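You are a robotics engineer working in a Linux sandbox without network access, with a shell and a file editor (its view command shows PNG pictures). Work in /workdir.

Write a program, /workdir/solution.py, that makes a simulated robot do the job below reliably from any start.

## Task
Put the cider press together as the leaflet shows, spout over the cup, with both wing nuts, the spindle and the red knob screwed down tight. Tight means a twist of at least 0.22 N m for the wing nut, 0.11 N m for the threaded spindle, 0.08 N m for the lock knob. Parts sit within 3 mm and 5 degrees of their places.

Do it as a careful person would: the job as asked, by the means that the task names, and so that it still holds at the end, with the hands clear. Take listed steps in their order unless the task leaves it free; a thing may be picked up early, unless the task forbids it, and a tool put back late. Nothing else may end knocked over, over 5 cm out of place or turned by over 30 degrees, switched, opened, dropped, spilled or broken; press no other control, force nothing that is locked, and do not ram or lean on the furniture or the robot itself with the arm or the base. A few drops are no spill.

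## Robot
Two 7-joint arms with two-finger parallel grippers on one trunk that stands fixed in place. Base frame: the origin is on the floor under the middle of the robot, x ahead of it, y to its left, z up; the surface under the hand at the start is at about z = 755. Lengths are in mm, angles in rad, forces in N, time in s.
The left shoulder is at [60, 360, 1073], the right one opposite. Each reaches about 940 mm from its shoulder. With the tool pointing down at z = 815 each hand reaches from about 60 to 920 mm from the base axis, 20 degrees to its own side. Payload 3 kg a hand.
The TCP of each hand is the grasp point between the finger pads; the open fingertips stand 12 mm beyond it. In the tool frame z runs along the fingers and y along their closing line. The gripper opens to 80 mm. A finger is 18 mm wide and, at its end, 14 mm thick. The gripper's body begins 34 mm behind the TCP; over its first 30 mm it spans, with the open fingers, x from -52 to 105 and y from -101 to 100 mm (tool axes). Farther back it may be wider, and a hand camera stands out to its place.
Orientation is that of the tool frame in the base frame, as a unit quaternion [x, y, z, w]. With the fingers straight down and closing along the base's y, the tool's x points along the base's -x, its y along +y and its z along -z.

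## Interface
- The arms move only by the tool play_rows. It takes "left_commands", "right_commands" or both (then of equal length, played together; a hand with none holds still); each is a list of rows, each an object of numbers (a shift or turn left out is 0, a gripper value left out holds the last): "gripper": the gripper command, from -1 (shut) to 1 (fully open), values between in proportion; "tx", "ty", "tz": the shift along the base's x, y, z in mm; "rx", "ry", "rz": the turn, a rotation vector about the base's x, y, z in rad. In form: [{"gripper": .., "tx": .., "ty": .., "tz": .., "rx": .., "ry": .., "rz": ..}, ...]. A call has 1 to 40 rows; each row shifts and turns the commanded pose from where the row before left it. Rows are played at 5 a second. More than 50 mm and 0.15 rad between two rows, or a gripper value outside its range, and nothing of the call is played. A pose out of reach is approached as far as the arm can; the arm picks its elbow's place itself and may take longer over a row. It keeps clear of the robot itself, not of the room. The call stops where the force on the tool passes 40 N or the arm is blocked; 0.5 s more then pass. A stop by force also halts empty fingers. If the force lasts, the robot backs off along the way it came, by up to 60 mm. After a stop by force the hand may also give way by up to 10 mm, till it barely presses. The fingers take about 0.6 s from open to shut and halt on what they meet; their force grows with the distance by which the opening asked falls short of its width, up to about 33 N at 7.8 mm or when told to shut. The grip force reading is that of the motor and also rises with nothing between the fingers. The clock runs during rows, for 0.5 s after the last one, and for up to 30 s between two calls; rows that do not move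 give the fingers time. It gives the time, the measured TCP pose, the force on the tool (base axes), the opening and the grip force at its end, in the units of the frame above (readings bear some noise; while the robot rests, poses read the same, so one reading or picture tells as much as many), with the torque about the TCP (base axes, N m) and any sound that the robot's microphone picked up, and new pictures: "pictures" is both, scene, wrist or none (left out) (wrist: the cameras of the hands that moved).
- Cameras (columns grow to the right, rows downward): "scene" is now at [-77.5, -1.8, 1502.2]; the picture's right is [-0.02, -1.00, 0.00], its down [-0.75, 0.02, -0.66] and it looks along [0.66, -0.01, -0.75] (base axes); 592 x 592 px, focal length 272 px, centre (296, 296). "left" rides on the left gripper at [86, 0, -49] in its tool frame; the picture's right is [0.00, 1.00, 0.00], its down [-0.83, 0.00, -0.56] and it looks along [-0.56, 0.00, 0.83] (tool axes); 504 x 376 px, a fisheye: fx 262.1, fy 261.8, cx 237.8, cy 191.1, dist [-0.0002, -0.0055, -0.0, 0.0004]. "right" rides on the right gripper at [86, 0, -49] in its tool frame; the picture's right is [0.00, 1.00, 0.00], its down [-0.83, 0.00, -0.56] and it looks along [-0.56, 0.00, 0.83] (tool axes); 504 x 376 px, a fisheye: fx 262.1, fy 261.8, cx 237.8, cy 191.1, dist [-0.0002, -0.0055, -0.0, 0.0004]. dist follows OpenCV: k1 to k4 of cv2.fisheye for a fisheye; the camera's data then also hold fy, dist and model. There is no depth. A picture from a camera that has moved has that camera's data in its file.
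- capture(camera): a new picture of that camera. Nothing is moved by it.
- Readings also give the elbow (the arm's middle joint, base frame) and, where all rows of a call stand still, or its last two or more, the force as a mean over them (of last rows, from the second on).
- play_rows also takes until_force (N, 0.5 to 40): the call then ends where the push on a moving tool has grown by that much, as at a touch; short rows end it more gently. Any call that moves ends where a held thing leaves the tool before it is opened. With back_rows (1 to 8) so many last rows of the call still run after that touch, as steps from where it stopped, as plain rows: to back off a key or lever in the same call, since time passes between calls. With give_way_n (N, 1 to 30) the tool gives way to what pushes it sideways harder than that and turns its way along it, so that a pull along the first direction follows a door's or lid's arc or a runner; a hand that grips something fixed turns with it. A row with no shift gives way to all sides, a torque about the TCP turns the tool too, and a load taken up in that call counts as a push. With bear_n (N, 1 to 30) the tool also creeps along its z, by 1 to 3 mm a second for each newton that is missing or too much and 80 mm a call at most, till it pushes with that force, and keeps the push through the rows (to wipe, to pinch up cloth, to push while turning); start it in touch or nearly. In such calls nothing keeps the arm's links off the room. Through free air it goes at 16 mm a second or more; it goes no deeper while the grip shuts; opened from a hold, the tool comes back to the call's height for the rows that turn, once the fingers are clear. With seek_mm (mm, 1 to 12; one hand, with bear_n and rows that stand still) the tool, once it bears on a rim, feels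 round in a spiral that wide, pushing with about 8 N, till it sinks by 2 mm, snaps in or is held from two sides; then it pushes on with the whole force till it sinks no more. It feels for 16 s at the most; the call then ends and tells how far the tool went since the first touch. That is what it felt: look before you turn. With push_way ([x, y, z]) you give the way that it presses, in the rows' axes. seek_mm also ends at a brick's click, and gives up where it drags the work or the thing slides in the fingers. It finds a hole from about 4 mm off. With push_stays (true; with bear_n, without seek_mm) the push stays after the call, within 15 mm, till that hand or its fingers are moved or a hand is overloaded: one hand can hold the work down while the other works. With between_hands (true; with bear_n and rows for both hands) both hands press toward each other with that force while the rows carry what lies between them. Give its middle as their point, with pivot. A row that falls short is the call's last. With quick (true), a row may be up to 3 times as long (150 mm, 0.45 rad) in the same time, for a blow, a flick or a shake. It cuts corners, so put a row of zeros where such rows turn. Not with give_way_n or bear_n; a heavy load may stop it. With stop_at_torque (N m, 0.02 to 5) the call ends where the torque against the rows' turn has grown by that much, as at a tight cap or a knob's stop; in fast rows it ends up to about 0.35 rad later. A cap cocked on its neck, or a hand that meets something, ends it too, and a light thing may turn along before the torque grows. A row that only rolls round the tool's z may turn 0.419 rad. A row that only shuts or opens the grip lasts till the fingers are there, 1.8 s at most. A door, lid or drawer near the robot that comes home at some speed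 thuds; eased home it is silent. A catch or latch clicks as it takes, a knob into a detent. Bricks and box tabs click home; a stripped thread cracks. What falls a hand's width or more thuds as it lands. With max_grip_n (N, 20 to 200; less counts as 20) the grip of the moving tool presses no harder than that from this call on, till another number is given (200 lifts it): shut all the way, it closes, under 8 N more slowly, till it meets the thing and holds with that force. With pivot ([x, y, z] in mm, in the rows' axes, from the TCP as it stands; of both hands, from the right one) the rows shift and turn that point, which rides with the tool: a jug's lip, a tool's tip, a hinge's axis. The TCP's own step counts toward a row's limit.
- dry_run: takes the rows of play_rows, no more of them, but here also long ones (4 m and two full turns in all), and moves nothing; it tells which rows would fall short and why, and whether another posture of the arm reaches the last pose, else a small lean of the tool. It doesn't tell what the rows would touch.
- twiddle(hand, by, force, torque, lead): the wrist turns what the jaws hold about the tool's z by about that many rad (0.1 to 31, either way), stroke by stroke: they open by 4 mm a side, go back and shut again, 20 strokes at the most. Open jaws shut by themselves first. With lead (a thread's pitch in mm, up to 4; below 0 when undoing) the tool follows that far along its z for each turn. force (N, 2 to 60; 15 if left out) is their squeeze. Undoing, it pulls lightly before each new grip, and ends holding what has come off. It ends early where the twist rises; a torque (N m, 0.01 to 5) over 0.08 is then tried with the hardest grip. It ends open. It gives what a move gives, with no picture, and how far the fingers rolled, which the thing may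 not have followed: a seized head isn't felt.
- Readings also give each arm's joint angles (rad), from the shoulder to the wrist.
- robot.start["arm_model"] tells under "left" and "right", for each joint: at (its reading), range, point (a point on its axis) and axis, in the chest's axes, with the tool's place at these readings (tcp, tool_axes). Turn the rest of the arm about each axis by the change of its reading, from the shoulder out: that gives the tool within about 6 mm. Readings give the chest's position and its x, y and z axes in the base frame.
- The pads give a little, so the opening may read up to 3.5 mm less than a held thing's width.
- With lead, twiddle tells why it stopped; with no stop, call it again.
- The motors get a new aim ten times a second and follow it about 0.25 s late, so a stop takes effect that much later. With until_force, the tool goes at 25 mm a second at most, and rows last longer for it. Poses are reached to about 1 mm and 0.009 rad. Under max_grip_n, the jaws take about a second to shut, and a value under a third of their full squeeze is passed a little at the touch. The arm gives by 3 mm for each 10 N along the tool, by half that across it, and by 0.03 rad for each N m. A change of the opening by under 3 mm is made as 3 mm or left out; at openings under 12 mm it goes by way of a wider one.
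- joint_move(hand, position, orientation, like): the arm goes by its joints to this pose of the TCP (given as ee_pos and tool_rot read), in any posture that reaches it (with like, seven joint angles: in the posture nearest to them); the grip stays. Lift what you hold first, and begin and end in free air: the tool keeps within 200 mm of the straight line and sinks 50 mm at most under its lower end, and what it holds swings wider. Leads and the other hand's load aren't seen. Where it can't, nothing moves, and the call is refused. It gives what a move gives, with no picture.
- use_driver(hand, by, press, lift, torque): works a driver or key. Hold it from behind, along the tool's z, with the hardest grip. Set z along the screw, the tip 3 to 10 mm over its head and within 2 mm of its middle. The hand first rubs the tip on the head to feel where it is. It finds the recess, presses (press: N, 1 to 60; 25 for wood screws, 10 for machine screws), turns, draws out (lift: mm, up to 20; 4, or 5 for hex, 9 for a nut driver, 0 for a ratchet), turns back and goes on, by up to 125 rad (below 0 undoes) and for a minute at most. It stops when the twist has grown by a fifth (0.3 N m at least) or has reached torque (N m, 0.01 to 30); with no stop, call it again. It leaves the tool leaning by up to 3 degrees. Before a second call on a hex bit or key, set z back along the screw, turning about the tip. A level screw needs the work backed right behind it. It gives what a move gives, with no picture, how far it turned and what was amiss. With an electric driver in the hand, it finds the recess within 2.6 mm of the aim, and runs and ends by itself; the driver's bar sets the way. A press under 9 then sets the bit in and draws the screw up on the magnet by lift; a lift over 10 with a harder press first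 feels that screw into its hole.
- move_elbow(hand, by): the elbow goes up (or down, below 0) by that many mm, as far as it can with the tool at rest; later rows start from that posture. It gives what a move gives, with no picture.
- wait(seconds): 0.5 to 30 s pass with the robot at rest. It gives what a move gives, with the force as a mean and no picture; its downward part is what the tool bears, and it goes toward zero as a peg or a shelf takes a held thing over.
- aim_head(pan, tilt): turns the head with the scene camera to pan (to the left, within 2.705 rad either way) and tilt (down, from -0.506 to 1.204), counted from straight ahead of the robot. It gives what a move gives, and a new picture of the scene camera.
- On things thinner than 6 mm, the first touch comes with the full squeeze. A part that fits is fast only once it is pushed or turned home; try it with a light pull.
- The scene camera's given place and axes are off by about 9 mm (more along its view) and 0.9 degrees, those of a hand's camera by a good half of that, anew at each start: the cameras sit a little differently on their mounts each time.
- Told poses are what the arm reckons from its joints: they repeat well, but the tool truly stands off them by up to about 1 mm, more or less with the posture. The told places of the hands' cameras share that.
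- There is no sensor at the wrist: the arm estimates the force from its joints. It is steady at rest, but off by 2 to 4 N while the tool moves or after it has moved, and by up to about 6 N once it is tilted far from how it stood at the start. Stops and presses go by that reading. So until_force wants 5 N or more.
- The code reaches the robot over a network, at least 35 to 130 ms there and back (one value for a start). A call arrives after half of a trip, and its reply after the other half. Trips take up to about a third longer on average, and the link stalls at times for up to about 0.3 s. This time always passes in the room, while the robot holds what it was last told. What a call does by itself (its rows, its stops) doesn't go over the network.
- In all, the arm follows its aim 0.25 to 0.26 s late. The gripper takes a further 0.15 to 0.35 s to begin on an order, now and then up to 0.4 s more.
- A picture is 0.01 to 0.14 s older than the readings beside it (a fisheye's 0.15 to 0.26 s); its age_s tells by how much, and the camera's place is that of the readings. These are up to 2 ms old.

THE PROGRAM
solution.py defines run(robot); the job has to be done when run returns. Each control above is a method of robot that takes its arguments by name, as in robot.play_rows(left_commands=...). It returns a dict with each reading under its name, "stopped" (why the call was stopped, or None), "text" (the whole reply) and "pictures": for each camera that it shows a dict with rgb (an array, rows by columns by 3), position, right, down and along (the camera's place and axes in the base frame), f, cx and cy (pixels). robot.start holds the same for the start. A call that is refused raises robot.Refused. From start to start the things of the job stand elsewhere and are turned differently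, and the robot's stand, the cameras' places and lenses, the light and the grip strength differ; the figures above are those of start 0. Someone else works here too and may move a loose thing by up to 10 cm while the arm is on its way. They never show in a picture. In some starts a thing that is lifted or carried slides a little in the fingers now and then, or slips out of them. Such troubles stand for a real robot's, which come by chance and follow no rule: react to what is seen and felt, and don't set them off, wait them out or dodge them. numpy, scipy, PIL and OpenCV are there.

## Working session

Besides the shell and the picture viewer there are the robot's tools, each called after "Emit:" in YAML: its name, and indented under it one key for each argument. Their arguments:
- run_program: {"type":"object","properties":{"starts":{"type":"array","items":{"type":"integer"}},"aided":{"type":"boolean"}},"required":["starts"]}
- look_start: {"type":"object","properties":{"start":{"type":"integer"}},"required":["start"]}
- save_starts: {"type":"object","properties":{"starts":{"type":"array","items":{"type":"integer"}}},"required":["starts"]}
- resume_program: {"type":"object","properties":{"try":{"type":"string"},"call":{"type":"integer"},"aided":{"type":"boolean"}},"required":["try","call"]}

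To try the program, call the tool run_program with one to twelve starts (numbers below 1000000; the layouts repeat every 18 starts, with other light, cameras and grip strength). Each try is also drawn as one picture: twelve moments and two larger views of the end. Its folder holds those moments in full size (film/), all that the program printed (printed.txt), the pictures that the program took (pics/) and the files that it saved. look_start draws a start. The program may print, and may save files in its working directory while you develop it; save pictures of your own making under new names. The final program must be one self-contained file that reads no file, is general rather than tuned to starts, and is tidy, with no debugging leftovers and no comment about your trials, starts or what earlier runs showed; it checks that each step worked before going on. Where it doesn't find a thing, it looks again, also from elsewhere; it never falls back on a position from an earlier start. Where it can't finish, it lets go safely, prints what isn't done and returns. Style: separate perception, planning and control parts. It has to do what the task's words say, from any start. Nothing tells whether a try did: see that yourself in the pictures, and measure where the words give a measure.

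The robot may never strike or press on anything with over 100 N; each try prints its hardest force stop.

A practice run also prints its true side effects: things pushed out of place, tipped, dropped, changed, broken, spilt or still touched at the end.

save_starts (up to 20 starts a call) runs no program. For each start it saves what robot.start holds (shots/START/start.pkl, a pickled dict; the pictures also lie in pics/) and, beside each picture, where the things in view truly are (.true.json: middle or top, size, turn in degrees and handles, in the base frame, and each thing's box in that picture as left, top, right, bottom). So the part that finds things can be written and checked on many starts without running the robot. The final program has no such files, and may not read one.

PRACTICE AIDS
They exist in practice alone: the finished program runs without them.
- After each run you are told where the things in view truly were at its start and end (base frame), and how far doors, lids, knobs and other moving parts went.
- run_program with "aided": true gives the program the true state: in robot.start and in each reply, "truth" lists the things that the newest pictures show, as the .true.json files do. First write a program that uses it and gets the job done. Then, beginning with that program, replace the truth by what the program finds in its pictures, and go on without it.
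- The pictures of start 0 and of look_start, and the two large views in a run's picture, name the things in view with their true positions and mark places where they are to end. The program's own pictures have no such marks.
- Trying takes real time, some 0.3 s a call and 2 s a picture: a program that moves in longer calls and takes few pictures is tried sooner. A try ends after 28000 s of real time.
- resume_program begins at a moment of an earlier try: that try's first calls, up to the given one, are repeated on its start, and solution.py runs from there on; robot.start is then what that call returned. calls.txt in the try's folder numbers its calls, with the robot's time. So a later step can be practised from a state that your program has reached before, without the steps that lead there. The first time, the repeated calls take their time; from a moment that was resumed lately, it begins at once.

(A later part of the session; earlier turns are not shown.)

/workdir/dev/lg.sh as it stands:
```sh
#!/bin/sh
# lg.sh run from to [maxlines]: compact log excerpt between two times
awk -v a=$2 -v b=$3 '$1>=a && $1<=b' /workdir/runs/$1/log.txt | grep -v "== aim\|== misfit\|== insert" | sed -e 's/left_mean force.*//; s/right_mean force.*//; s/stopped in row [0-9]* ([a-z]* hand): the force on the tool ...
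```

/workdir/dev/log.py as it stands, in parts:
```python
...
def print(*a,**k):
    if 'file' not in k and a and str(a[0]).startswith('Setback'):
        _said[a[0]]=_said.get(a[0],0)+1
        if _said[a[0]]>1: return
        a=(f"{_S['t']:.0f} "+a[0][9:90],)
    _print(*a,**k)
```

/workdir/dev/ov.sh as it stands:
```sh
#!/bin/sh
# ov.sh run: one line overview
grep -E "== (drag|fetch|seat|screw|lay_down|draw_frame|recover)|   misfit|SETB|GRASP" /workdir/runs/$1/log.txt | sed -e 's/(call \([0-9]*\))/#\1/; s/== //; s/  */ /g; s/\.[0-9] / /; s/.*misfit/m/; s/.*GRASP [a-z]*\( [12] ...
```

```bash
cd /workdir; cat > dev/slips.py <<'E'
import glob,re,sys
for f in sorted(glob.glob('runs/0[2-9]*/log.txt')):
    L=open(f).read().split('\n'); last=None
    for i,l in enumerate(L):
        m=re.search(r'== (fetch|seat|lay_down) (\w+( [12])?)',l)
        if m: last=m.group(1,2)
        if 'SETBACK' in l and ('left the tool' in l or 'slipped out' in l):
            prev=[x for x in L[max(i-4,0):i] if '#' in x][-1]
            z=re.search(r'-> \[(.*?)\]',prev).group(1)
            nxt=next((x for x in L[i:] if 'find '+last[1] in x and 'NONE' not in x),'')
            print(f[5:-8],l[:7],last,prev.split()[2],z,'=>',re.sub(r'.*p\[.*?\] ','',nxt)[:45])
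E
python3 dev/slips.py; sh dev/ov.sh 037_start27 | tr '|' '\n' | tail -48 | tr '\n' '|'; grep "find knob" runs/037_start27/log.txt | cut -c1-110 | head -8;  grep "find knob" runs/037_start23/log.txt | cut -c1-110 | head -8
```

```text
024_start15  269.1  ('seat', 'disc') join 632.7 153.7 976.4 => [639.9 161.3 784.8] y-4.3 t0.0 c1.9 e0.72 s1.
031_start0  930.9  ('seat', 'nut 2') play 451.7  83.9 998.9 => 
031_start1  770.4  ('fetch', 'spindle') play  494.7 -243.7  838.  => [ 498.6 -270.   767.2] y-22.5 t83.0 c1.7 e0.4
031_start1  989.8  ('fetch', 'wheel') play 550.   21.9 850.7 => [562.8  16.9 773.3] y35.8 t0.0 c1.9 e0.45 s1.
031_start17  561.1  ('fetch', 'beam') play 715.9 362.7 866.9 => [718.9 362.1 782. ] y23.6 t0.0 c1.8 e0.58 s1.
031_start6  736.3  ('seat', 'nut 2') play  746.8  -20.  1001.3 => [1003.3 -466.1  869.8] y76.6 t59.1 c0.4 e0.31
031_start9  603.7  ('fetch', 'nut 2') play  600.7 -127.4  800.  => [618.9  19.8 765.8] y119.4 t0.0 c0.9 e0.42 s1
031_start9  669.4  ('seat', 'nut 2') join  751.4   64.1 1034.  => [879.4   3.4 775.4] y107.4 t90.0 c1.3 e0.57 s
032_start15  722.7  ('fetch', 'spindle') play  630.4 -192.9  853.1 => [ 640.  -174.5  778.7] y137.3 t83.0 c1.5 e0.2
032_start17  109.8  ('fetch', 'cup') play 529.9 245.  870.7 => [530.8 241.6 787.3] y0.1 t0.0 c1.7 e0.63 s0.7
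032_start17  113.3  ('seat', 'cup') join 559.1  79.7 835.7 => [530.8 241.6 787.3] y0.1 t0.0 c1.7 e0.63 s0.7
032_start17  327.7  ('seat', 'disc') join  582.5  164.7 1073.2 => [583.8 172.4 792.4] y0.5 t11.6 c1.8 e0.71 s1.
032_start7  146.4  ('seat', 'strainer') join 612.5   2.3 871.  => [622.1  39.3 769. ] y0.2 t0.0 c1.2 e0.22 s1.1
032_start7  545.2  ('seat', 'nut 1') join  663.2  355.9 1151.4 => [704.  284.6 774.2] y57.0 t122.0 c1.7 e0.58 s
032_start7  586.6  ('seat', 'nut 1') join  721.3  129.2 1109.1 => [760.4 205.4 775.2] y17.6 t90.0 c1.9 e0.69 s1
032_start7  615.1  ('fetch', 'nut 1') play 758.6 210.1 850.8 => [765.8 205.1 778.3] y7.8 t5.0 c1.6 e0.60 s0.7
032_start7  621.8  ('seat', 'nut 1') join  695.  -118.6 1025.4 => [765.8 205.1 778.3] y7.8 t5.0 c1.6 e0.60 s0.7
032_start8  175.1  ('fetch', 'strainer') play 495.3 168.  867.5 => [504.  170.1 768. ] y-3.5 t0.0 c1.9 e0.64 s1.
037_start18  217.1  ('fetch', 'pan') play 529.1 170.  864.5 => [462.6 191.1 785.4] y-2.9 t0.0 c1.8 e0.65 s1.
037_start18  290.2  ('seat', 'cage') join  520.4  145.5 1063.3 => [499.2 179.2 804.5] y0.7 t0.0 c1.1 e0.33 s0.7
037_start18  543.8  ('fetch', 'nut 1') play 311.4 121.  853.4 => [313.  111.8 775.4] y-140.3 t90.0 c1.8 e0.64 
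037_start18  574.0  ('seat', 'nut 1') join 300.6  88.6 879.5 => [322.8 134.8 775.3] y107.9 t90.0 c1.9 e0.65 s
037_start20  379.5  ('seat', 'beam') join  829.4 -160.8 1033.4 => [ 861.3 -144.   781.8] y-170.6 t179.9 c1.5 e0
037_start23  232.0  ('fetch', 'pan') play 773.8 266.1 858.  => [807.4 240.  785.6] y-0.8 t0.0 c1.9 e0.60 s1.
037_start23  451.0  ('seat', 'nut 1') join  581.4 -117.  1042.  => [ 667.  -126.5  774.4] y150.9 t123.0 c1.5 e0.
037_start23 1104.8  ('seat', 'knob') join  733.8 -158.2 1003.2 => [ 756.7 -103.5  782.1] y-60.0 t179.4 c1.2 e0.
037_start24  196.5  ('fetch', 'pan') play 722.9 116.  864.5 => [755.7  94.  785.9] y-2.8 t0.0 c1.8 e0.58 s1.
037_start24  226.1  ('fetch', 'pan') play 719.9 120.8 866.4 => [755.   92.6 785.8] y-6.0 t0.0 c1.8 e0.60 s1.
037_start24  420.2  ('fetch', 'beam') play  819.7 -390.   855.6 => [ 813.2 -389.4  788.9] y-0.1 t0.5 c1.8 e0.67 
037_start27  505.6  ('fetch', 'nut 1') play 665.6 123.3 843.3 => [618.6 126.  770.8] y-21.7 t55.0 c1.2 e0.59 s
037_start29  487.9  ('seat', 'nut 1') join 522.4 119.9 948.5 => [444.4 178.3 763.7] y66.8 t90.0 c1.8 e0.58 s0
037_start31  227.4  ('seat', 'cage') join  728.2  181.6 1052.6 => [623.9 217.9 812.9] y-74.6 t90.0 c1.2 e0.58 s
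1515 fetch knob #965|G None|1524 drag knob #972|G None|1524 SETBACK the knob cannot be grasped as it lies|1524 recover #972|1556 fetch knob #974|G None|1566 drag knob #981|G None|1566 SETBACK the knob cannot be grasped as it lies|1566 recover #981|1599 fetch knob #983|G None|1608 drag knob #990|1641 fetch knob #1003|G None|1656 drag knob #1016|1690 fetch knob #1030|G None|1717 drag knob #1048|1750 fetch knob #1062|G None|1781 drag knob #1082|1814 fetch knob #1096|G None|1846 drag knob #1118|1876 fetch knob #1131|G None|1884 drag knob #1137|1914 fetch knob #1152|G None|1927 drag knob #1161|1957 fetch knob #1175|G None|1987 drag knob #1197|2017 fetch knob #1210|G None|2024 drag knob #1216|G right seat=False cost19.1 [ 3.8 7.1 30. 12. 7. ] w34.6 o45.6 out[[0.0, 0.0, 8.0], [20.0, 0.0, 0.0], [0.0, 0.0, 73.0]]|2075 lay_down knob #1233|2089 fetch knob #1241|G left cost8.4 [-90 1 0] w30.1 o45.0|2121 seat knob #1266|2121 SETBACK the knob cannot be seated as it is held|2121 recover #1266|2123 lay_down knob #1267||  53.4 [7] find knob p[0, 1, 2, 3, 4, 5, 6, 7] [ 819.6 -198.4  788.1] y115.3 t152.6 c0.9 e0.56 s0.8  1.5s
1344.2 [217] find knob p[160, 161] [ 821.3 -199.6  782.2] y-1.4 t0.0 c1.5 e0.60 s0.9  0.7s
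1395.5 [220] find knob p[164, 165] [ 833.3 -184.3  781.7] y-24.7 t65.0 c1.5 e0.68 s0.9  0.6s
1438.4 [223] find knob p[168, 169] [ 808.5 -182.6  782. ] y13.0 t71.3 c1.2 e0.61 s0.8  0.9s
1447.8 [224] find knob p[170, 171] [ 808.8 -182.6  781.7] y8.3 t65.0 c1.1 e0.65 s0.8  0.7s
1482.7 [226] find knob p[173, 174] [ 807.4 -181.   771.1] y11.4 t66.0 c1.5 e0.71 s0.8  0.7s
1524.2 [227] find knob p[175, 176] [ 806.4 -181.9  767.2] y15.6 t66.0 c1.3 e0.65 s0.9  0.6s
1566.9 [228] find knob p[177, 178] [ 808.3 -176.3  771.7] y18.7 t52.3 c0.9 e0.44 s0.5  0.3s
  56.2 [7] find knob p[0, 1, 2, 3, 4, 5, 6, 7] [ 668.4 -260.2  782.2] y-0.5 t0.0 c1.2 e0.71 s1.0  1.4s
1087.9 [193] find knob p[127, 128] [ 668.8 -259.7  782.2] y2.3 t0.0 c1.5 e0.63 s0.9  0.8s
1116.4 [197] find knob p[132, 133] [ 756.7 -103.5  782.1] y-60.0 t179.4 c1.2 e0.55 s0.9  1.4s
1125.1 [198] find knob p[134, 135] [ 756.2 -104.1  782.1] y-61.2 t179.7 c1.2 e0.55 s0.9  0.7s
1176.3 [201] find knob p[138, 139] [ 758.6 -104.3  772.9] y4.1 t16.3 c1.3 e0.52 s0.9  0.6s
1185.5 [202] find knob p[140, 141] [ 756.3 -106.3  783.8] y-56.1 t175.0 c1.2 e0.63 s0.9  0.8s
1238.3 [206] find knob p[145, 146] [665.7 -30.4 782.1] y-53.6 t178.5 c1.3 e0.60 s0.9  0.8s
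1292.8 [210] find knob p[150, 151] [665.4 -29.7 782.1] y-48.0 t178.9 c1.3 e0.62 s0.9  0.7s
```

```bash
cd /workdir; sh dev/lg.sh 037_start27 1336 1485 95 165 | sed -e 's/ Q\[.*//'
```

```text
1337.6 #898 join r -> [807.1 -208.1 1025.3] F[-0.5 0.6 0.1] Tz0.07 o71.1
1339.8 #899 join r -> [811.8 -212.4 1017.] F[-0.1 -0.1 -0.4] Tz0.04 o71.1
1342.1 #900 join r -> [821.6 -237.8 1022.1] F[-1.7 1.2 0.5] Tz0.08 o71.1
1343.1 #901 join r -> [821.1 -238. 922.4] F[-0.7 0.7 1.7] Tz0.2 o71.1
1344.2 [217] find knob p[160, 161] [821.3 -199.6 782.2] y-1.4 t0.0 c1.5 e0.60 s0.9
1344.2 GRASP knob None
1344.2 == drag knob (call 903)
1375.4 #904 play r -> [821.2 -238.5 922.] F[-1. 0.3 1.] Tz0.26 o80.1 
1376.6 #905 join r -> [777.3 -221.7 883.4] F[-0.7 0.6 0.5] Tz0.11 o80.1
1377.7 [218] track knob p[162] [821.9 -199.3 782.] y-1.3 t0.1 c1.3 e0.53 s0.9
1378.8 #908 play r [-4.7 14.7 -37.1] -> [772.9 -207. 845.8] F[0. 0.8 0.7] Tz0.19 o80.1
1379.8 [219] track knob p[163] [821.7 -198.5 781.6] y-1.2 t0.4 c1.0 e0.39 s0.8
1381.6 #911 play r [-4.3 11.4 -24.9] until_force -> [768.2 -195.3 821.5] F[0. 1.3 -0.1] Tz0.12 o80.1
1382.7 #912 play r [0. 0. -18.] until_force -> [768.2 -195.5 819.4] F[-1.1 1.1 0.4] Tz0.05 o80.1 TOUCH
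1383.4 #913 play r [0. 0. -2.] -> [768.7 -195.4 819.2] F[-0.8 1.3 3.5] Tz0.02 o79.7
1386.2 #914 play r [47.6 27.5 0.] -> [815.3 -168.7 817.2] F[0.2 0.5 1.8] Tz0.06 o80.1
1387.0 #915 play r [0. 0. 7.] -> [815.2 -168.4 823.9] F[0.2 1.2 -0.1] Tz-0.03 o80.1
1388.2 #916 play r [9.4 -25. 64.7] -> [824.9 -193.3 889.2] F[-0.8 1.7 0.8] Tz-0.05 o80.1
1388.2 == fetch knob (call 916)
1389.8 #917 join r -> [826.6 -243.6 981.6] F[-0.6 0.2 0.5] Tz-0.01 o80.1
1394.4 #920 join r -> [869.6 -171.3 997.7] F[-0.4 1.2 0.] Tz0.08 o80.1
1395.5 [220] find knob p[164, 165] [833.3 -184.3 781.7] y-24.7 t65.0 c1.5 e0.68 s0.9
1395.5 GRASP knob None
1395.5 == drag knob (call 922)
1415.7 #923 play r -> [869.6 -171.6 997.7] F[-0.3 1.1 0.] Tz0.1 o80.1 
1417.5 #924 join r -> [840.6 -218.9 977.] F[0.3 1. 0.7] Tz0.13 o80.1
1419.1 #925 join r -> [805.6 -239.8 977.8] F[-0.9 0.8 -1.] Tz0.07 o80.1
1420.1 #926 join r -> [792.1 -203. 885.7] F[1.1 1.2 -1.] Tz0.15 o80.1
1421.2 [221] track knob p[166] [833.1 -184.9 781.6] y-24.1 t65.0 c1.4 e0.43 s0.8
1422.3 #929 play r [-5.3 13.1 -37.1] R [0.2 0.3 0.5] -> [786.8 -190.5 848.1] F[0.1 2.1 0.2] Tz0.02 o80.1
1423.3 [222] track knob p[167] [832.8 -185.1 781.7] y-24.7 t64.9 c1.3 e0.41 s0.8
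1425.1 #932 play r [-4.4 11.1 -24.7] R [-0.2 -0.4 -0.6] until_force -> [782.5 -179. 823.5] F[0.4 1.1 1.2] Tz0.14 o80.1
1426.2 #933 play r [0. 0. -18.] until_force -> [782.3 -179.2 819.8] F[-0.3 1.1 1.6] Tz-0.03 o80.1 TOUCH
1427.0 #934 play r [0. 0. -2.] -> [783.4 -179. 819.7] F[-1.5 1.1 3.9] Tz-0.04 o79.9
1429.2 #935 play r [33.8 9.1 0.] -> [815.7 -171. 818.1] F[-0.1 1.7 2.2] Tz0.01 o80.1
1429.9 #936 play r [0. 0. 7.] -> [816.7 -171.2 824.] F[-1.5 1.6 -0.5] Tz-0.07 o80.1
1431.1 #937 play r [9. -25.4 64.6] -> [825.2 -196.6 889.1] F[0. 0. 0.2] Tz0.06 o80.1
1431.1 == fetch knob (call 937)
1432.8 #938 join r -> [823.6 -248.8 980.7] F[0.1 0.7 1.7] Tz0.09 o80.1
1437.4 #941 join r -> [867.2 -177.4 997.7] F[-0.5 1.1 1.1] Tz0.13 o80.1
1438.4 [223] find knob p[168, 169] [808.5 -182.6 782.] y13.0 t71.3 c1.2 e0.61 s0.8
1441.3 #944 join r -> [809.1 -184.3 998.3] F[0.9 1.6 1.3] Tz0.03 o80.1
1444.7 #947 join r -> [774.5 -209.7 987.8] F[-0.2 0.9 1.6] Tz0.06 o80.1
1446.7 #948 join r -> [736.1 -224.3 981.8] F[0.4 1.5 1.6] Tz0.25 o80.1
1447.8 [224] find knob p[170, 171] [808.8 -182.6 781.7] y8.3 t65.0 c1.1 e0.65 s0.8
1447.8 GRASP knob None
1447.8 == drag knob (call 950)
1468.9 #951 play r -> [736.1 -224.4 981.7] F[0.4 1.1 1.6] Tz0.25 o80.1 
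1471.3 #952 join r -> [777.9 -237.3 978.6] F[0.2 1.6 0.6] Tz0.0 o80.1
1472.4 #953 join r -> [765. -201.6 885.7] F[-0.4 2.2 1.1] Tz0.06 o80.1
1473.5 [225] track knob p[172] [808. -182.5 781.6] y7.6 t64.9 c-0.4 e0.25 s0.2
1473.5 SETBACK the knob has moved
1473.5 == recover (call 955)
1475.9 #957 play r -> [764.9 -201.6 885.6] F[-0.4 2.2 1.2] Tz0.07 o80.1 
1475.9 == fetch knob (call 957)
1477.8 #958 join r -> [766.1 -254.8 981.1] F[-0.4 1.5 1.3] Tz-0.01 o80.1
1481.6 #961 join r -> [810. -183.9 997.4] F[0. 2.4 0.9] Tz0.13 o80.1
1482.7 [226] find knob p[173, 174] [807.4 -181. 771.1] y11.4 t66.0 c1.5 e0.71 s0.8
1482.7 GRASP knob None
1482.7 == drag knob (call 963)
1482.7 GRASP knob None
1482.7 SETBACK the knob cannot be grasped as it lies
1482.7 == recover (call 963)
```

```bash
cd /workdir; sed -n 1,215p src/c3_search.py
```

```text
# ======================================================================================
# Perception: searching for a part by its colours and its outline
# ======================================================================================

WORK_AREA = np.array([(x, y, -BOARD_THICK) for x in np.linspace(-190, 230, 9) for y in np.linspace(-520, 520, 21)])


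def bodies_of(things, without=()):
    return [(shape_of(name), pose) for name, pose in things.items() if name not in ("board", *without)]


class View:
    """A picture as evidence for one shape, given the other things that are known."""

    def __init__(self, picture, shape, things, without):
        self.picture, self.shape, self.others = picture, shape, bodies_of(things, without)
        cells = tint_cells(picture.tints - picture.mount.white)
        rivals = backdrop_likelihood(cells, ~self._mask([(things["board"], WORK_AREA)]))
        floor = np.full(cells.shape, -1.6)
        for material in TINTS:
            mask = self._mask([(pose, points) for shape, pose in self.others
                               for made_of, points in shape.pieces if made_of == material])
            rivals[mask] += LIKELIHOODS[material][cells[mask]]
            floor[mask] = -0.4
        free = picture.inside(np.indices(cells.shape)[::-1].transpose(1, 2, 0), 1)
        free &= ~self._mask([(pose, points) for shape, pose in picture.blockers for _, points in shape.pieces])
        self.odds = [(np.clip(np.log(LIKELIHOODS[material][cells] / rivals + 1e-3), floor, 2.0) * free)
                     .astype(np.float32) for material in self.shape.palette]
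        self.any_odds = np.max(self.odds, axis=0)

    def _mask(self, pieces):
        """The pixels within the hull of any of the (pose, points) pieces."""
        mask = np.zeros(self.picture.size[::-1], np.uint8)
        for pose, points in pieces:
            local = carry(inverse(self.picture.pose) @ pose, points)
            local = local[local[:, 2] > 0]
            if len(local) > 2:
                cv2.fillConvexPoly(mask, cv2.convexHull(np.rint(self.picture.image_of(local)).astype(np.int32)), 1)
        return mask > 0

    def colour_scores(self, rotations, middles, cell):
        """Log odds, in mm^2 of silhouette, for the shape's middle at each place (rows) in each attitude (columns)."""
        shape, picture = self.shape, self.picture
        anchor = middles.mean(0)
        chosen = np.random.default_rng(0).permutation(len(shape.points))[:int(3 * shape.area / cell ** 2)]
        points = (shape.points[chosen] - shape.middle) @ rotations.transpose(0, 2, 1) + anchor
        local = carry(inverse(picture.pose), points)
        pitch = cell * picture.focal[0] / norm(anchor - picture.eye)
        spots = np.rint((picture.image_of(local) - picture.project(anchor)) / pitch).astype(int)
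        half = min(abs(spots).max(), 30)
        spots = np.clip(spots, -half, half) + half
        far_first = np.argsort(-norm(local), axis=1)
        spots = np.take_along_axis(spots[..., 1] * (2 * half + 1) + spots[..., 0], far_first, 1)
        templates = np.full((len(rotations), (2 * half + 1) ** 2), -1)
        np.put_along_axis(templates, spots, shape.point_colours[chosen][far_first], 1)
        grid = (np.indices((2 * half + 1,) * 2)[::-1].reshape(2, -1).T - half) * pitch
        pixels = picture.project(middles)[:, None] + grid
        scores = 0
        for k, odds in enumerate(self.odds):
            patches = picture.sample(pixels, cv2.GaussianBlur(odds, (0, 0), 0.35 * pitch))
            scores = scores + patches @ (templates == k).T.astype(np.float32)
        return scores * cell ** 2

    def agreement(self, pose):
        """Mean colour odds of the visible surface, mean match of the visible edges, and the two amounts seen."""
        shape, picture = self.shape, self.picture
        chosen = np.random.default_rng(0).permutation(len(shape.points))[:900]
        points = carry(pose, shape.points[chosen])
        normals = shape.normals[shape.point_faces[chosen]] @ pose[:3, :3].T
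        facing = (normals * unit(picture.eye - points)).sum(1)
        keep = np.flatnonzero((facing > 0) & picture.inside(picture.project(points)))
        bodies = [(shape, pose), *picture.blockers, *self.others]
        keep = keep[~hidden(points[keep] + 0.15 * normals[keep], picture.eye, bodies)]
        edges = visible_edges(shape, pose, picture, bodies[1:])
        if len(edges.points) < 8:
            return np.zeros(4)
        odds = picture.sample(picture.project(points)[None], np.dstack(self.odds)).reshape(len(points), -1)
        colour = odds[keep, shape.point_colours[chosen[keep]]] @ facing[keep] / (facing[keep].sum() + 1e-6)
        offset, clear = nearest_edges(picture, *edge_normals(picture, pose, edges), 3.0, self.any_odds, edges.rim)
        weights = np.where(edges.rim, 1.0, 0.6)
        met = np.average(clear * np.exp(-0.5 * (offset / 1.1) ** 2), weights=weights)
        spacing = 2.5 * norm(carry(pose, shape.middle) - picture.eye) / picture.focal[0]
        return np.array([colour, met, facing[keep].sum() / len(chosen) * 4, weights.sum() * spacing / shape.radius / 9])


def views_of(name, pictures, things):
    return [View(picture, shape_of(name), things, [name]) for picture in pictures]


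@dataclass
class Match:
    """A fitted pose with the evidence for it."""
    pose: np.ndarray
    colour: float
    edges: float
    seen: float
    score: float

    @property
    def sound(self):
        return self.seen > 0.25 and self.edges > 0.22 and self.colour > -0.1 and self.colour + 5 * self.edges > 2.1

    @property
    def credible(self):
        """Good enough for a thing that was expected just there."""
        return self.edges > 0.15 and self.colour + 5 * self.edges > 1.4


def match_of(views, pose):
    colour, edges, area, length = np.array([view.agreement(pose) for view in views]).T
    return Match(pose, colour @ area / max(area.sum(), 1e-6), edges @ length / max(length.sum(), 1e-6), area.max(),
                 (colour @ area + 3 * (edges - 0.25) @ length) / len(views))


def attitudes(kind, most_tilt):
    """Rotations that cover the attitudes of a part up to a tilt, leaving out those that look the same."""
    step = np.clip(9 / SHAPES[kind].radius, 0.1 if most_tilt < 1 else 0.2, 0.36)
    period = PERIODS.get(kind, 0)
    spins = np.linspace(0, period, int(period / step) + 1, endpoint=False)
    angles = [(azimuth, tilt, spin - azimuth) for tilt in np.linspace(0, most_tilt, round(most_tilt / step) + 1)
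              for azimuth in np.linspace(0, 2 * np.pi, int(2 * np.pi * np.sin(tilt) / step) + 1, endpoint=False)
              for spin in spins]
    return Rotation.from_euler("ZYZ", angles).as_matrix()


def difference(kind, a, b):
    """How far apart two poses of a part are: the middles in mm, and the attitudes in rad."""
    middle = SHAPES[kind].middle
    angle = angle_between(a[:3, 2], b[:3, 2])
    if kind in PERIODS:
        angle = max(angle, abs(wrapped(yaw_of(inverse(a) @ aligning(b[:3, 2], a[:3, 2]) @ b), PERIODS[kind])))
    return norm(carry(a, middle) - carry(b, middle)), angle


def best_poses(kind, scores, rotations, middles, count):
    """The best few poses of a table of scores that differ in attitude."""
    rows, poses = scores.argmax(0), []
    tops = scores.max(0)
    for k in np.argsort(-tops)[:200]:
        pose = pose_of(rotations[k], middles[rows[k]]) @ shift(*-SHAPES[kind].middle)
        if len(poses) == count or (poses and tops[k] < 0.6 * tops.max()):
            break
        if all(difference(kind, pose, other)[1] > 0.55 for other in poses):
            poses.append(pose)
    return poses


def cell_of(shape):
    return float(np.clip(shape.radius / 11, 2.5, 9))


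def likely_places(views, board, near, span, count):
    """Places where the views agree on a patch of the shape's colours, best first."""
    shape = views[0].shape
    size = np.sqrt(shape.area) / 4
    shares = np.bincount(shape.point_colours) / len(shape.points)
    offsets = np.arange(-span[0], span[0] + 1, 6), np.arange(-span[1], span[1] + 1, 6)
    heights = np.r_[0:60:12, 60:PRESS_HEIGHT + 60:22] - 4.0
    grid = np.stack(np.meshgrid(heights, *offsets, indexing="ij")[::-1], -1)[..., [1, 0, 2]]
    grid = carry(board, grid + carry(inverse(board), near) * (1, 1, 0))
    volume = 0
    for view in views:
        pixels = view.picture.project(grid).reshape(-1, grid.shape[2], 2)
        odds = np.log(np.tensordot(np.sqrt(shares), np.exp(view.odds), 1) / np.sqrt(shares).sum())
        volume = volume + view.picture.sample(pixels, odds).reshape(grid.shape[:3]) / len(views)
    volume = np.array([cv2.GaussianBlur(level, (0, 0), size / 10) - 0.6 * cv2.GaussianBlur(level, (0, 0), size / 3)
                       for level in volume])
    props = cKDTree(np.concatenate([carry(pose, other.cloud) for other, pose in views[0].others]))
    propped = np.isfinite(props.query(grid, distance_upper_bound=min(shape.radius, 30))[0])
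    volume -= 0.004 * np.minimum(heights[:, None, None], np.where(propped, 80, np.inf))
    places = []
    for _ in range(count):
        best = np.unravel_index(volume.argmax(), volume.shape)
        if volume[best] > 0:
            places.append(grid[best])
            volume[:, norm((grid[0] - grid[best])[..., :2]) < max(shape.radius, 30)] = -np.inf
    return places


def search_at(kind, views, place, table, most_tilt):
    """Rough poses of a part whose middle is near a place, and the best one's colour score."""
    shape = SHAPES[kind]
    cell = cell_of(shape)
    rotations = attitudes(kind, most_tilt)
    across = np.arange(-6, 7) * cell
    heights = np.unique(np.maximum(place[2] + np.arange(-3, 5) * 1.5 * cell, table + 4))
    middles = np.array([(place[0] + x, place[1] + y, z) for x in across for y in across for z in heights])
    scores = sum(view.colour_scores(rotations, middles, cell) for view in views) / len(views) / (shape.area / 4)
    lowest = middles[:, 2:] + (rotations[:, 2] @ (shape.hull - shape.middle).T).min(1) - table
    scores -= 0.05 * np.maximum(-lowest - cell, 0) + 0.003 * np.clip(lowest - 25, 0, 60)
    return best_poses(kind, scores, rotations, middles, 5), scores.max()


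def refine(views, poses, spread, basis=None):
    """The best match that a fit from one of the rough poses gives."""
    shape, pictures, others = views[0].shape, [view.picture for view in views], views[0].others
    wide = cell_of(shape) * 1.6 * max(p.focal[0] / norm(p.eye - carry(poses[0], shape.middle)) for p in pictures)
    matches = []
    for pose in poses:
        guess = Guess(shape, pose, spread, basis, odds={view.picture: view.any_odds for view in views})
        fit([guess], pictures, np.geomspace(np.clip(wide, 4, 12), 2, 4), others, most=120)
        matches.append(match_of(views, guess.pose))
    return max(matches, key=lambda match: match.score)


def lengthways(views, match):
    """The match or a better one: a long part's outline fits nearly as well when it is slid or rolled over."""
    shape, spread = views[0].shape, (4, 4, 4, 0.1, 0.1, 0.1)
    extent, core = np.ptp(shape.hull, axis=0), shape.points.mean(0)
    if extent.max() < 3 * np.median(extent):
        return match
    along = np.eye(3)[extent.argmax()]
    slides = [shift(*share * extent.max() * along) for share in (-0.14, -0.09, -0.04, 0.04, 0.09, 0.14)]
```

```bash
cd /workdir; sed -n 135,287p src/d1_arm.py; cat dev/st.py
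```

```text
    def __init__(self, arm, things, other_balls, unseen=0.0):
        """`unseen` is the height over the table up to which there may be things that are not listed."""
        self.arm, self.other_balls = arm, other_balls
        self.floor = things["board"][2, 3] - BOARD_THICK + unseen
        self.from_board = inverse(things["board"])
        self.blocks = np.r_[[[(*-BOARD_HALF, -50), (*BOARD_HALF, 0)]], self.LEAFLET]
        clouds = [carry(pose, shape_of(name).cloud) for name, pose in things.items() if name != "board"]
        self.cloud = np.concatenate(clouds + [[(0, 0, 0)]])
        self.tree, self.squares = cKDTree(self.cloud), (self.cloud ** 2).sum(1)
        self.own_balls = np.array([[*(arm.shoulder - drop * Z), 95] for drop in (0, 100, 200, 290)])

    def floor_gap(self, points):
        """Distance of each point from the table, the board, and the space behind it where the leaflet stands."""
        return np.minimum(points[:, 2] - self.floor, box_distances(carry(self.from_board, points), self.blocks).min(0))

    def tip_gap(self, tool, opening):
        """Height of the fingertips over the table, or over the board where they are near it."""
        tips = carry(tool, box_outlines(hand_boxes(opening)[:2]))
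        on_board = carry(self.from_board, tips)
        near = (abs(on_board[:, :2]) < BOARD_HALF + 3).all(1)
        return min(tips[:, 2].min() - self.floor, on_board[near, 2].min(initial=np.inf))

    def hand_gaps(self, tool, opening):
        """Room round the fingers and round the rest of the hand, leaving aside the floor under the fingertips."""
        boxes = hand_boxes(opening)
        gaps = np.minimum(self.floor_gap(carry(tool, box_outlines(boxes))).reshape(len(boxes), -1).min(1), self.FAR)
        gaps[:2] = self.FAR
        middle = carry(tool, (0, 0, -60))
        local = carry(inverse(tool), self.cloud[self.squares - 2 * self.cloud @ middle < 165 ** 2 - middle @ middle])
        local = local[local[:, 2] < 35]
        if len(local):
            gaps = np.minimum(gaps, box_distances(local, boxes).min(1))
        balls = np.r_[self.other_balls, self.own_balls]
        others = box_distances(carry(inverse(tool), balls[:, :3]), boxes).min(0) - balls[:, 3]
        return gaps[:4].min(), min(gaps[4:].min(), others.min())

    def arm_gap(self, q):
        balls, radii = self.arm.balls(q)[3:], self.arm.BALL_RADII[3:]
        gaps = np.minimum(self.floor_gap(balls), self.tree.query(balls, distance_upper_bound=150)[0])
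        others = (norm(balls[:, None] - self.other_balls[:, :3]) - self.other_balls[:, 3]).min(1)
        return (np.minimum(gaps, others) - radii).min()

    def load_gap(self, shape, pose):
        points = carry(pose, shape.cloud[::3])
        return min(self.floor_gap(points).min(), self.tree.query(points, distance_upper_bound=40)[0].min())

    def gap(self, q, opening, load=None):
        """The least room round the arm, its hand and the (shape, pose in the hand) that it carries."""
        tool = self.arm.tool(q)
        gap = min(*self.hand_gaps(tool, opening), self.tip_gap(tool, opening), self.arm_gap(q))
        return min(gap, self.load_gap(load[0], tool @ load[1])) if load else gap


def plan_path(room, first, last, opening, load=None):
    """Postures to pass on the way from one to another, with straight joint moves between them; or None."""
    ends = np.array([first, last])
    path = search_path(room, ends, detours(room, ends), opening, load, 22)
    if path is None:
        exits = [way_to_free_air(room, q, opening, load) for q in ends]
        vias = np.concatenate([*exits, detours(room, ends), detours(room, np.array([way[-1] for way in exits]))])
        path = search_path(room, ends, vias, opening, load, 13) or search_path(room, ends, vias, opening, load, 6)
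    return path


def search_path(room, ends, vias, opening, load, clearance):
    """The quickest path by way of some of the vias that keeps the clearance, but for near its ends; or None."""
    arm = room.arm
    end_tools, end_gaps = arm.tool(ends), np.array([room.gap(q, opening, load) for q in ends])

    def clear(a, b):
        count = int(abs(b - a).max() / 0.04 + norm(arm.tool(a)[:3, 3] - arm.tool(b)[:3, 3]) / 25) + 2
        steps = a + np.random.default_rng(0).permutation(np.linspace(0, 1, count + 1))[:, None] * (b - a)
        places = arm.tool(steps)[:, :3, 3]
        if places[:, 2].min() < arm.tool(np.array([a, b]))[:, 2, 3].min() - 40:
            return False
        away = norm(places[:, None] - end_tools[:, :3, 3])
        needed = np.minimum((end_gaps - 1.5 + 0.12 * away).min(1), clearance)
        return all(room.gap(q, opening, load) >= need for q, need in zip(steps, needed))

    nodes = np.r_[ends, vias]
    costs = arm.effort(nodes[:, None], nodes) + 1.0
    checked = set()
    for _ in range(6 * len(nodes)):
        before = dijkstra(costs, indices=0, return_predecessors=True)[1]
        if before[1] < 0:
            return None
        chain = [1]
        while chain[0]:
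            chain.insert(0, before[chain[0]])
        for a, b in zip(chain, chain[1:]):
            if (a, b) not in checked and not clear(nodes[a], nodes[b]):
                costs[a, b] = np.inf
                if b > 1 and room.gap(nodes[b], opening, load) < end_gaps.min():
                    costs[:, b] = np.inf
                break
            checked.add((a, b))
        else:
            return list(nodes[chain[1:]])
    return None


def detours(room, ends):
    """Postures above and behind the two ends of a path and its middle."""
    arm = room.arm
    seeds, goals = [], []
    for q in (*ends, ends.mean(0)):
        tool = arm.tool(q)
        inward = unit((arm.shoulder - tool[:3, 3]) * (1, 1, 0))
        heights = room.floor + np.array([110, 200, 290, 360, 440])
        for rise in heights[heights > tool[2, 3] + 25][:4] - tool[2, 3]:
            goals += [moved(tool, rise * Z + back * inward) for back in (0, 90)]
        goals.append(moved(tool, -100 * tool[:3, 2]))
        seeds += [q] * (len(goals) - len(seeds))
    found, reached = arm.solve(np.array(goals), seeds, ease=0, rounds=15)
    upright = [np.r_[q[0], -0.3, 0, 1.9, 0, 1.6, q[6]] for q in ends]
    return np.r_[found[reached], upright]


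def way_to_free_air(room, q, opening, load):
    """Postures, a short step apart, that lead upward from one by way of the most room."""
    steps = 30 * unit(np.array([step for step in itertools.product((-1, 0, 1), (-1, 0, 1), (0, 1)) if any(step)]))
    way = [q]
    for _ in range(8):
        tools = np.array([moved(room.arm.tool(way[-1]), step) for step in steps])
        found, reached = room.arm.solve(tools, [way[-1]] * len(steps), ease=0, rounds=15)
        gaps = [min(room.gap(q, opening, load), room.gap((q + way[-1]) / 2, opening, load) + 5) for q in found]
        way.append(found[np.argmax(gaps + 0.2 * steps[:, 2] - 100 * ~reached)])
    return way[1:]


DOWN = pose_of(np.diag([-1.0, 1.0, -1.0]))


def plan_view(room, posture, target, distance, opening, earlier=(), bodies=(), load=None):
    """A posture whose camera looks at the target points from another side than the earlier eyes did; or None."""
    middle = target.mean(0)
    tools = []
    for azimuth, lean, stretch in itertools.product(np.arange(12) * 30 * DEG, (-22 * DEG, 0), (1, 1.3)):
        tool = turn(Z, azimuth) @ turn(Y, -lean) @ DOWN
        camera = tool @ CAMERA_ON_TOOL
        tools.append((moved(tool, middle - stretch * distance * camera[:3, 2] - camera[:3, 3]), stretch))
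    tools, stretches = map(np.array, zip(*tools))
    postures, strains = room.arm.postures(tools, posture)
    eyes = (tools @ CAMERA_ON_TOOL)[:, :3, 3]
    costs = strains + 5 * (stretches - 1)
    for eye in earlier:
        apart = np.arccos(np.clip(unit(eyes - middle) @ unit(eye - middle), -1, 1))
        costs += 12 * np.maximum(1 - apart / (38 * DEG), 0)
    options = [k for k in np.argsort(costs) if np.isfinite(costs[k])]
    options = list(itertools.islice((k for k in options if room.gap(postures[k], opening, load) > 20), 10))
    options.sort(key=lambda k: costs[k] + 15 * hidden(target, eyes[k], bodies).mean())
    return postures[options[0]] if options else None
import sys; sys.path.insert(0,'/workdir/dev')
from p4 import *
def setup(run,call):
    n=int(run.split('start')[1])%18; b=bench_of(n); S=pickle.load(open(f'/workdir/runs/{run}/state_{call:04d}.pkl','rb'))
    b.things.update(S['things']); b.press[:]=S['press']
    for s,(e,w,o,l) in S['hands'].items(): b.hands[s].load=l and Load(**l); b.hands[s].offset=o
    return b
def report(room,q,o,load):
    t=room.arm.tool(q); return f"tcp{t[:3,3].round()} hand{np.round(room.hand_gaps(t,o))} arm{room.arm_gap(q):.0f} load{room.load_gap(load[0],t@load[1]) if load else 0:.0f}"
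```

```bash
cd /workdir; sed -n 215,350p src/c3_search.py; cat dev/p4.py | head -40; sed -n 1,134p src/d1_arm.py | grep -n "def \|class \|LEAF\|FAR"
```

```text
    slides = [shift(*share * extent.max() * along) for share in (-0.14, -0.09, -0.04, 0.04, 0.09, 0.14)]
    for changes in (slides, [shift(*core) @ turn(along, np.pi) @ shift(*-core)]):
        rival = refine(views, [match.pose @ change for change in changes], spread)
        match = rival if rival.score > match.score + 0.05 else match
    return match


def grounded(shape, pose, board):
    """The pose moved onto the table or the board, if it lies about on one of them."""
    hull = carry(inverse(board) @ pose, shape.hull)
    over_board = (abs(hull[:, :2]) < BOARD_HALF - 2).all(1)
    gap = (hull[:, 2] + BOARD_THICK * ~over_board).min()
    return moved(pose, -gap * Z) if -5 < gap < 1.2 else pose


def supported(shape, pose, board, others):
    """Whether a part in this pose lies on the board, on the table or against another thing."""
    points = carry(pose, shape.cloud)
    tree = cKDTree(points)
    return points[:, 2].min() < board[2, 3] + 12 or any(
        tree.query(carry(place, other.cloud), distance_upper_bound=8)[0].min() < 8 for other, place in others)


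def resting_tilt(shape, pose):
    """The tilt at which a part that is let go in this pose comes to rest on level ground."""
    hull = (shape.hull - shape.points.mean(0)) @ pose[:3, :3].T
    outward = unit(pose[:3, 2] * (1, 1, 0) + 1e-6 * X)
    changes = np.arange(-tilt_of(pose), np.pi - tilt_of(pose), 1 * DEG)
    heights = (np.outer(np.sin(changes), hull @ outward) - np.outer(np.cos(changes), hull[:, 2])).max(1)
    k = abs(changes).argmin()
    while heights[max(k - 1, 0):k + 2].min() < heights[k]:
        k = max(k - 1, 0) + heights[max(k - 1, 0):k + 2].argmin()
    return tilt_of(pose) + changes[k]


def settle(views, match):
    """The match, or one with the tilt at which the part would rest, if that is about as good."""
    shape, pose = views[0].shape, match.pose
    outward, tilt = unit(pose[:3, 2] * (1, 1, 0) + 1e-6 * X), resting_tilt(shape, pose)
    basis = tool_pose(carry(pose, shape.middle), Z, np.cross(Z, outward))
    rested = basis @ turn(Y, tilt - tilt_of(pose)) @ inverse(basis) @ pose
    rival = refine(views, [rested], (4, 4, 4, 0.2 if np.sin(tilt) > 0.1 else 0.001, 0.001, 0.2), basis)
    return rival if rival.sound and rival.score > 0.94 * match.score else match


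def find_part(name, pictures, things, near, span):
    """The best match for a part in its last known pose or within (x, y) spans of a place; or None."""
    kind, shape, board = kind_of(name), shape_of(name), things["board"]
    views = views_of(name, pictures, things)
    places = []
    for place in likely_places(views, board, near, span, 5):
        seeing = [view for view in views if view.picture.inside(view.picture.project(place), 15)]
        places += [(place, sorted(seeing, key=lambda view: norm(view.picture.eye - place))[:4])] if seeing else []

    def finished(seeing, match, level=False):
        """The match at its best, if it is sound and the part could lie so."""
        match = lengthways(seeing, match) if match.credible else match
        match = settle(seeing, match) if match.sound and not level else match
        return match if match.sound and supported(shape, match.pose, board, views[0].others) else None

    best = finished(views, refine(views, [things[name]], (4, 4, 4, 0.2, 0.2, 0.3))) if name in things else None
    for most_tilt, spread in ((0, 0.001), (np.pi, 0.3)):
        found = [(*search_at(kind, seeing, place, board[2, 3] - BOARD_THICK, most_tilt), seeing)
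                 for place, seeing in places]
        for poses, score, seeing in found:
            if score > max(0.6 * max(score for _, score, _ in found), 0):
                match = finished(seeing, refine(seeing, poses, (6, 6, 6, spread, spread, 0.3)), most_tilt == 0)
                if match and (best is None or match.score > best.score + 0.03 * most_tilt):
                    best = match
        if best and best.edges > 0.45 and shape.radius > 45 and kind != "spindle":
            break
    return best and replace(best, pose=grounded(shape, best.pose, board))


def track(name, pictures, things, spread, changes=(np.eye(4),)):
    """The best match that fits give from a thing's known pose, with each of the changes made to it."""
    return refine(views_of(name, pictures, things), [things[name] @ change for change in changes], spread)


def track_press(pictures, things, members, at):
    """The match for the frame with the parts that are on it, as one body; `at` is the place that matters most."""
    frame = things["frame"]
    meshes = [mesh.at(inverse(frame) @ things[name]) for name in members for mesh in shape_of(name).meshes]
    views = [View(picture, Shape(*meshes, spacing=7), things, members) for picture in pictures]
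    level = righted(frame, carry(inverse(frame), at))
    level[2, 3] = things["board"][2, 3]
    guess = Guess(views[0].shape, level, (2.5, 2.5, 0.6, 0.002, 0.002, 0.012), shift(*at),
                  odds={view.picture: view.any_odds for view in views})
    fit([guess], pictures, (8, 5, 3, 2, 1.5), views[0].others, most=700)
    return match_of(views, guess.pose)


def find_held(name, picture, things, expected):
    """The match for a part between the fingers, which may have slid or swung from its expected place in the tool."""
    kind, tool = kind_of(name), picture.tool
    (view,), shape = views_of(name, [picture], things), shape_of(name)
    pads = tool @ shift(0, 0, 3)
    spread = (2, 0.5, 2, 0.15 if kind == "nut" else 0.02, 0.1, 0.03)
    match = refine([view], [tool @ expected], spread, pads)
    angles = np.arange(-12, 13) * 7.5 * DEG
    swung = np.array([pads @ turn(Y, angle) @ shift(0, 0, -3) @ expected for angle in angles])
    centres = swung[:, :3, :3] @ shape.middle + swung[:, :3, 3]
    cell = cell_of(shape)
    steps = np.arange(-1, 1.01, 0.1) * (14 + norm(centres[12] - pads[:3, 3]))
    middles = centres[12] + np.array([(x, 0, z) for x in steps for z in steps]) @ tool[:3, :3].T
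    scores = view.colour_scores(swung[:, :3, :3], middles, cell) / (shape.area / 4)
    scores -= 0.002 * norm(middles[:, None] - centres) ** 2 + 0.1 * abs(angles)
    rival = refine([view], best_poses(kind, scores, swung[:, :3, :3], middles, 3), (4, 0.5, 4, *spread[3:]), pads)
    return rival if rival.score > match.score + 0.25 else match


def search_frame(views, board, expected):
    """The match for the frame, which stands on the board at or near the expected pose."""
    middle, table = carry(expected, SHAPES["frame"].middle), board[2, 3] - BOARD_THICK
    found = [search_at("frame", views, middle + (x, y, 0), table, 0) for x in (-80, 0, 80) for y in (-80, 0, 80)]
    poses = [poses[0] for poses, _ in sorted(found, key=lambda poses_and_score: -poses_and_score[1])[:4]]
    poses += search_at("frame", views, carry(poses[0], SHAPES["frame"].middle), table, 0)[0]
    poses = [moved(pose, (board[2, 3] - pose[2, 3]) * Z) for pose in (expected, *poses)]
    return refine(views, poses, (10, 10, 0.5, 0.001, 0.001, 0.1))


def calibrate(pictures, board):
    """Sets a hand camera's mount by its pictures of board, frame and fingers; gives the poses of the two."""
    mount = pictures[0].mount
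    board = board_contrast(pictures, board[:3, 3], 60, 6, yaw_of(board) + np.arange(-4, 5) * DEG)[0]
    mount.white = board_tints(pictures, board)
    views = views_of("frame", pictures, {"board": board})
    frame = search_frame(views, board, board @ shift(*FRAME_ON_BOARD)).pose
    level = (10, 10, 0.5, 0.001, 0.001, 0.1)
    guesses = [Guess(SHAPES["board"], board, level),
               Guess(SHAPES["frame"], frame, level, odds={view.picture: view.any_odds for view in views})]
    fit(guesses, pictures, (12, 9, 6, 4, 3, 2), mount=mount)
    fixed = (0.3, 0.3, 0.3, 0.001, 0.001, 0.001)
    fingers = [Guess(finger_shape(p.opening), p.tool, fixed, p.tool, p) for p in pictures]
    fit(guesses + fingers, pictures, (4, 3, 2, 1.5), mount=mount)
    return guesses[0].pose, match_of(views, guesses[1].pose)
import sys; sys.path.insert(0,'/workdir/dev')
from lib import *
class R: pass
def bench_of(n):
    r=R(); r.start=pickle.load(open(f'/workdir/shots/{n}/start.pkl','rb')); b=Bench(r); b.unseen=0.; return b
def stances(b,name):
    return [Stance(h.side,h.parking,b.room(h),b.room(h,name)) for h in b.nearest_hands(b.things[name][:3,3])]
if __name__=='__main__':
  for n in map(int,sys.argv[1:]):
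    b=bench_of(n); T=b.things; T.update(pickle.load(open(f'/workdir/tmp/close{n}.pkl','rb'))[0]); line=[]; t0=time.time()
    T['frame']=moved(T['frame'],pull_needed([h.arm for h in b.hands.values()],T))
    for name in SEATS:
        if name in T:
          for relay in range(3):
            c=choose_grasp(name,T,stances(b,name),[])
            if c is None: line.append(f'{name}:NONE'); break
            st,g,ok=c; slant=abs(g.tool[2,1])>.1
            if not ok or g.cost>10 or slant or len(g.way_out)>1: line.append(f"{name}:{st.side[0]}{'' if ok else ' RELAY'+('any' if len(g.style)>3 else '')}{' slant'*int(slant)}{' way'*(len(g.way_out)>1)} {g.cost:.0f}")
            if ok: break
            h=b.hands[st.side]; s=best_setting(st.emptied,resting_poses(st.emptied,name,T[name],T['board'],[x.arm.shoulder for x in b.hands.values()]),g.held,g.opening,HOVER)
            T[name]=s.part; sh=shape_of(name); p=s.part; out=unit(p[:3,2]*(1,1,0)+1e-6*X); p=shift(*p[:3,3])@turn(np.cross(Z,out),resting_tilt(sh,p)-tilt_of(p))@shift(*-p[:3,3])@p
            T[name]=moved(p,(T['board'][2,3]-carry(p,sh.hull)[:,2].min())*Z)
        else: line.append(f'{name}:absent')
        T[name]=seat_of(name,T)@shift(0,0,-SEATS[name].travel)
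    print(n,'|'.join(line),'%.0fs'%(time.time()-t0),flush=True)
7:class Arm:
14:    def __init__(self, start, side):
29:    def links(self, q):
40:    def joints(self, q):
47:    def tool(self, q):
50:    def balls(self, q):
61:    def strain(self, q):
66:    def solve(self, goals, seeds, ease=1.0, rounds=45):
85:    def effort(self, first, last):
90:    def postures(self, goals, now=None):
106:    def follow(self, q, goal):
112:def box_distances(points, boxes):
124:def box_outlines(boxes):
129:class Room:
132:    FAR = 60.0
133:    LEAFLET = np.array([[(255, -20, -50), (600, 470, 90)], [(280, -20, -50), (600, 470, 180)],
```

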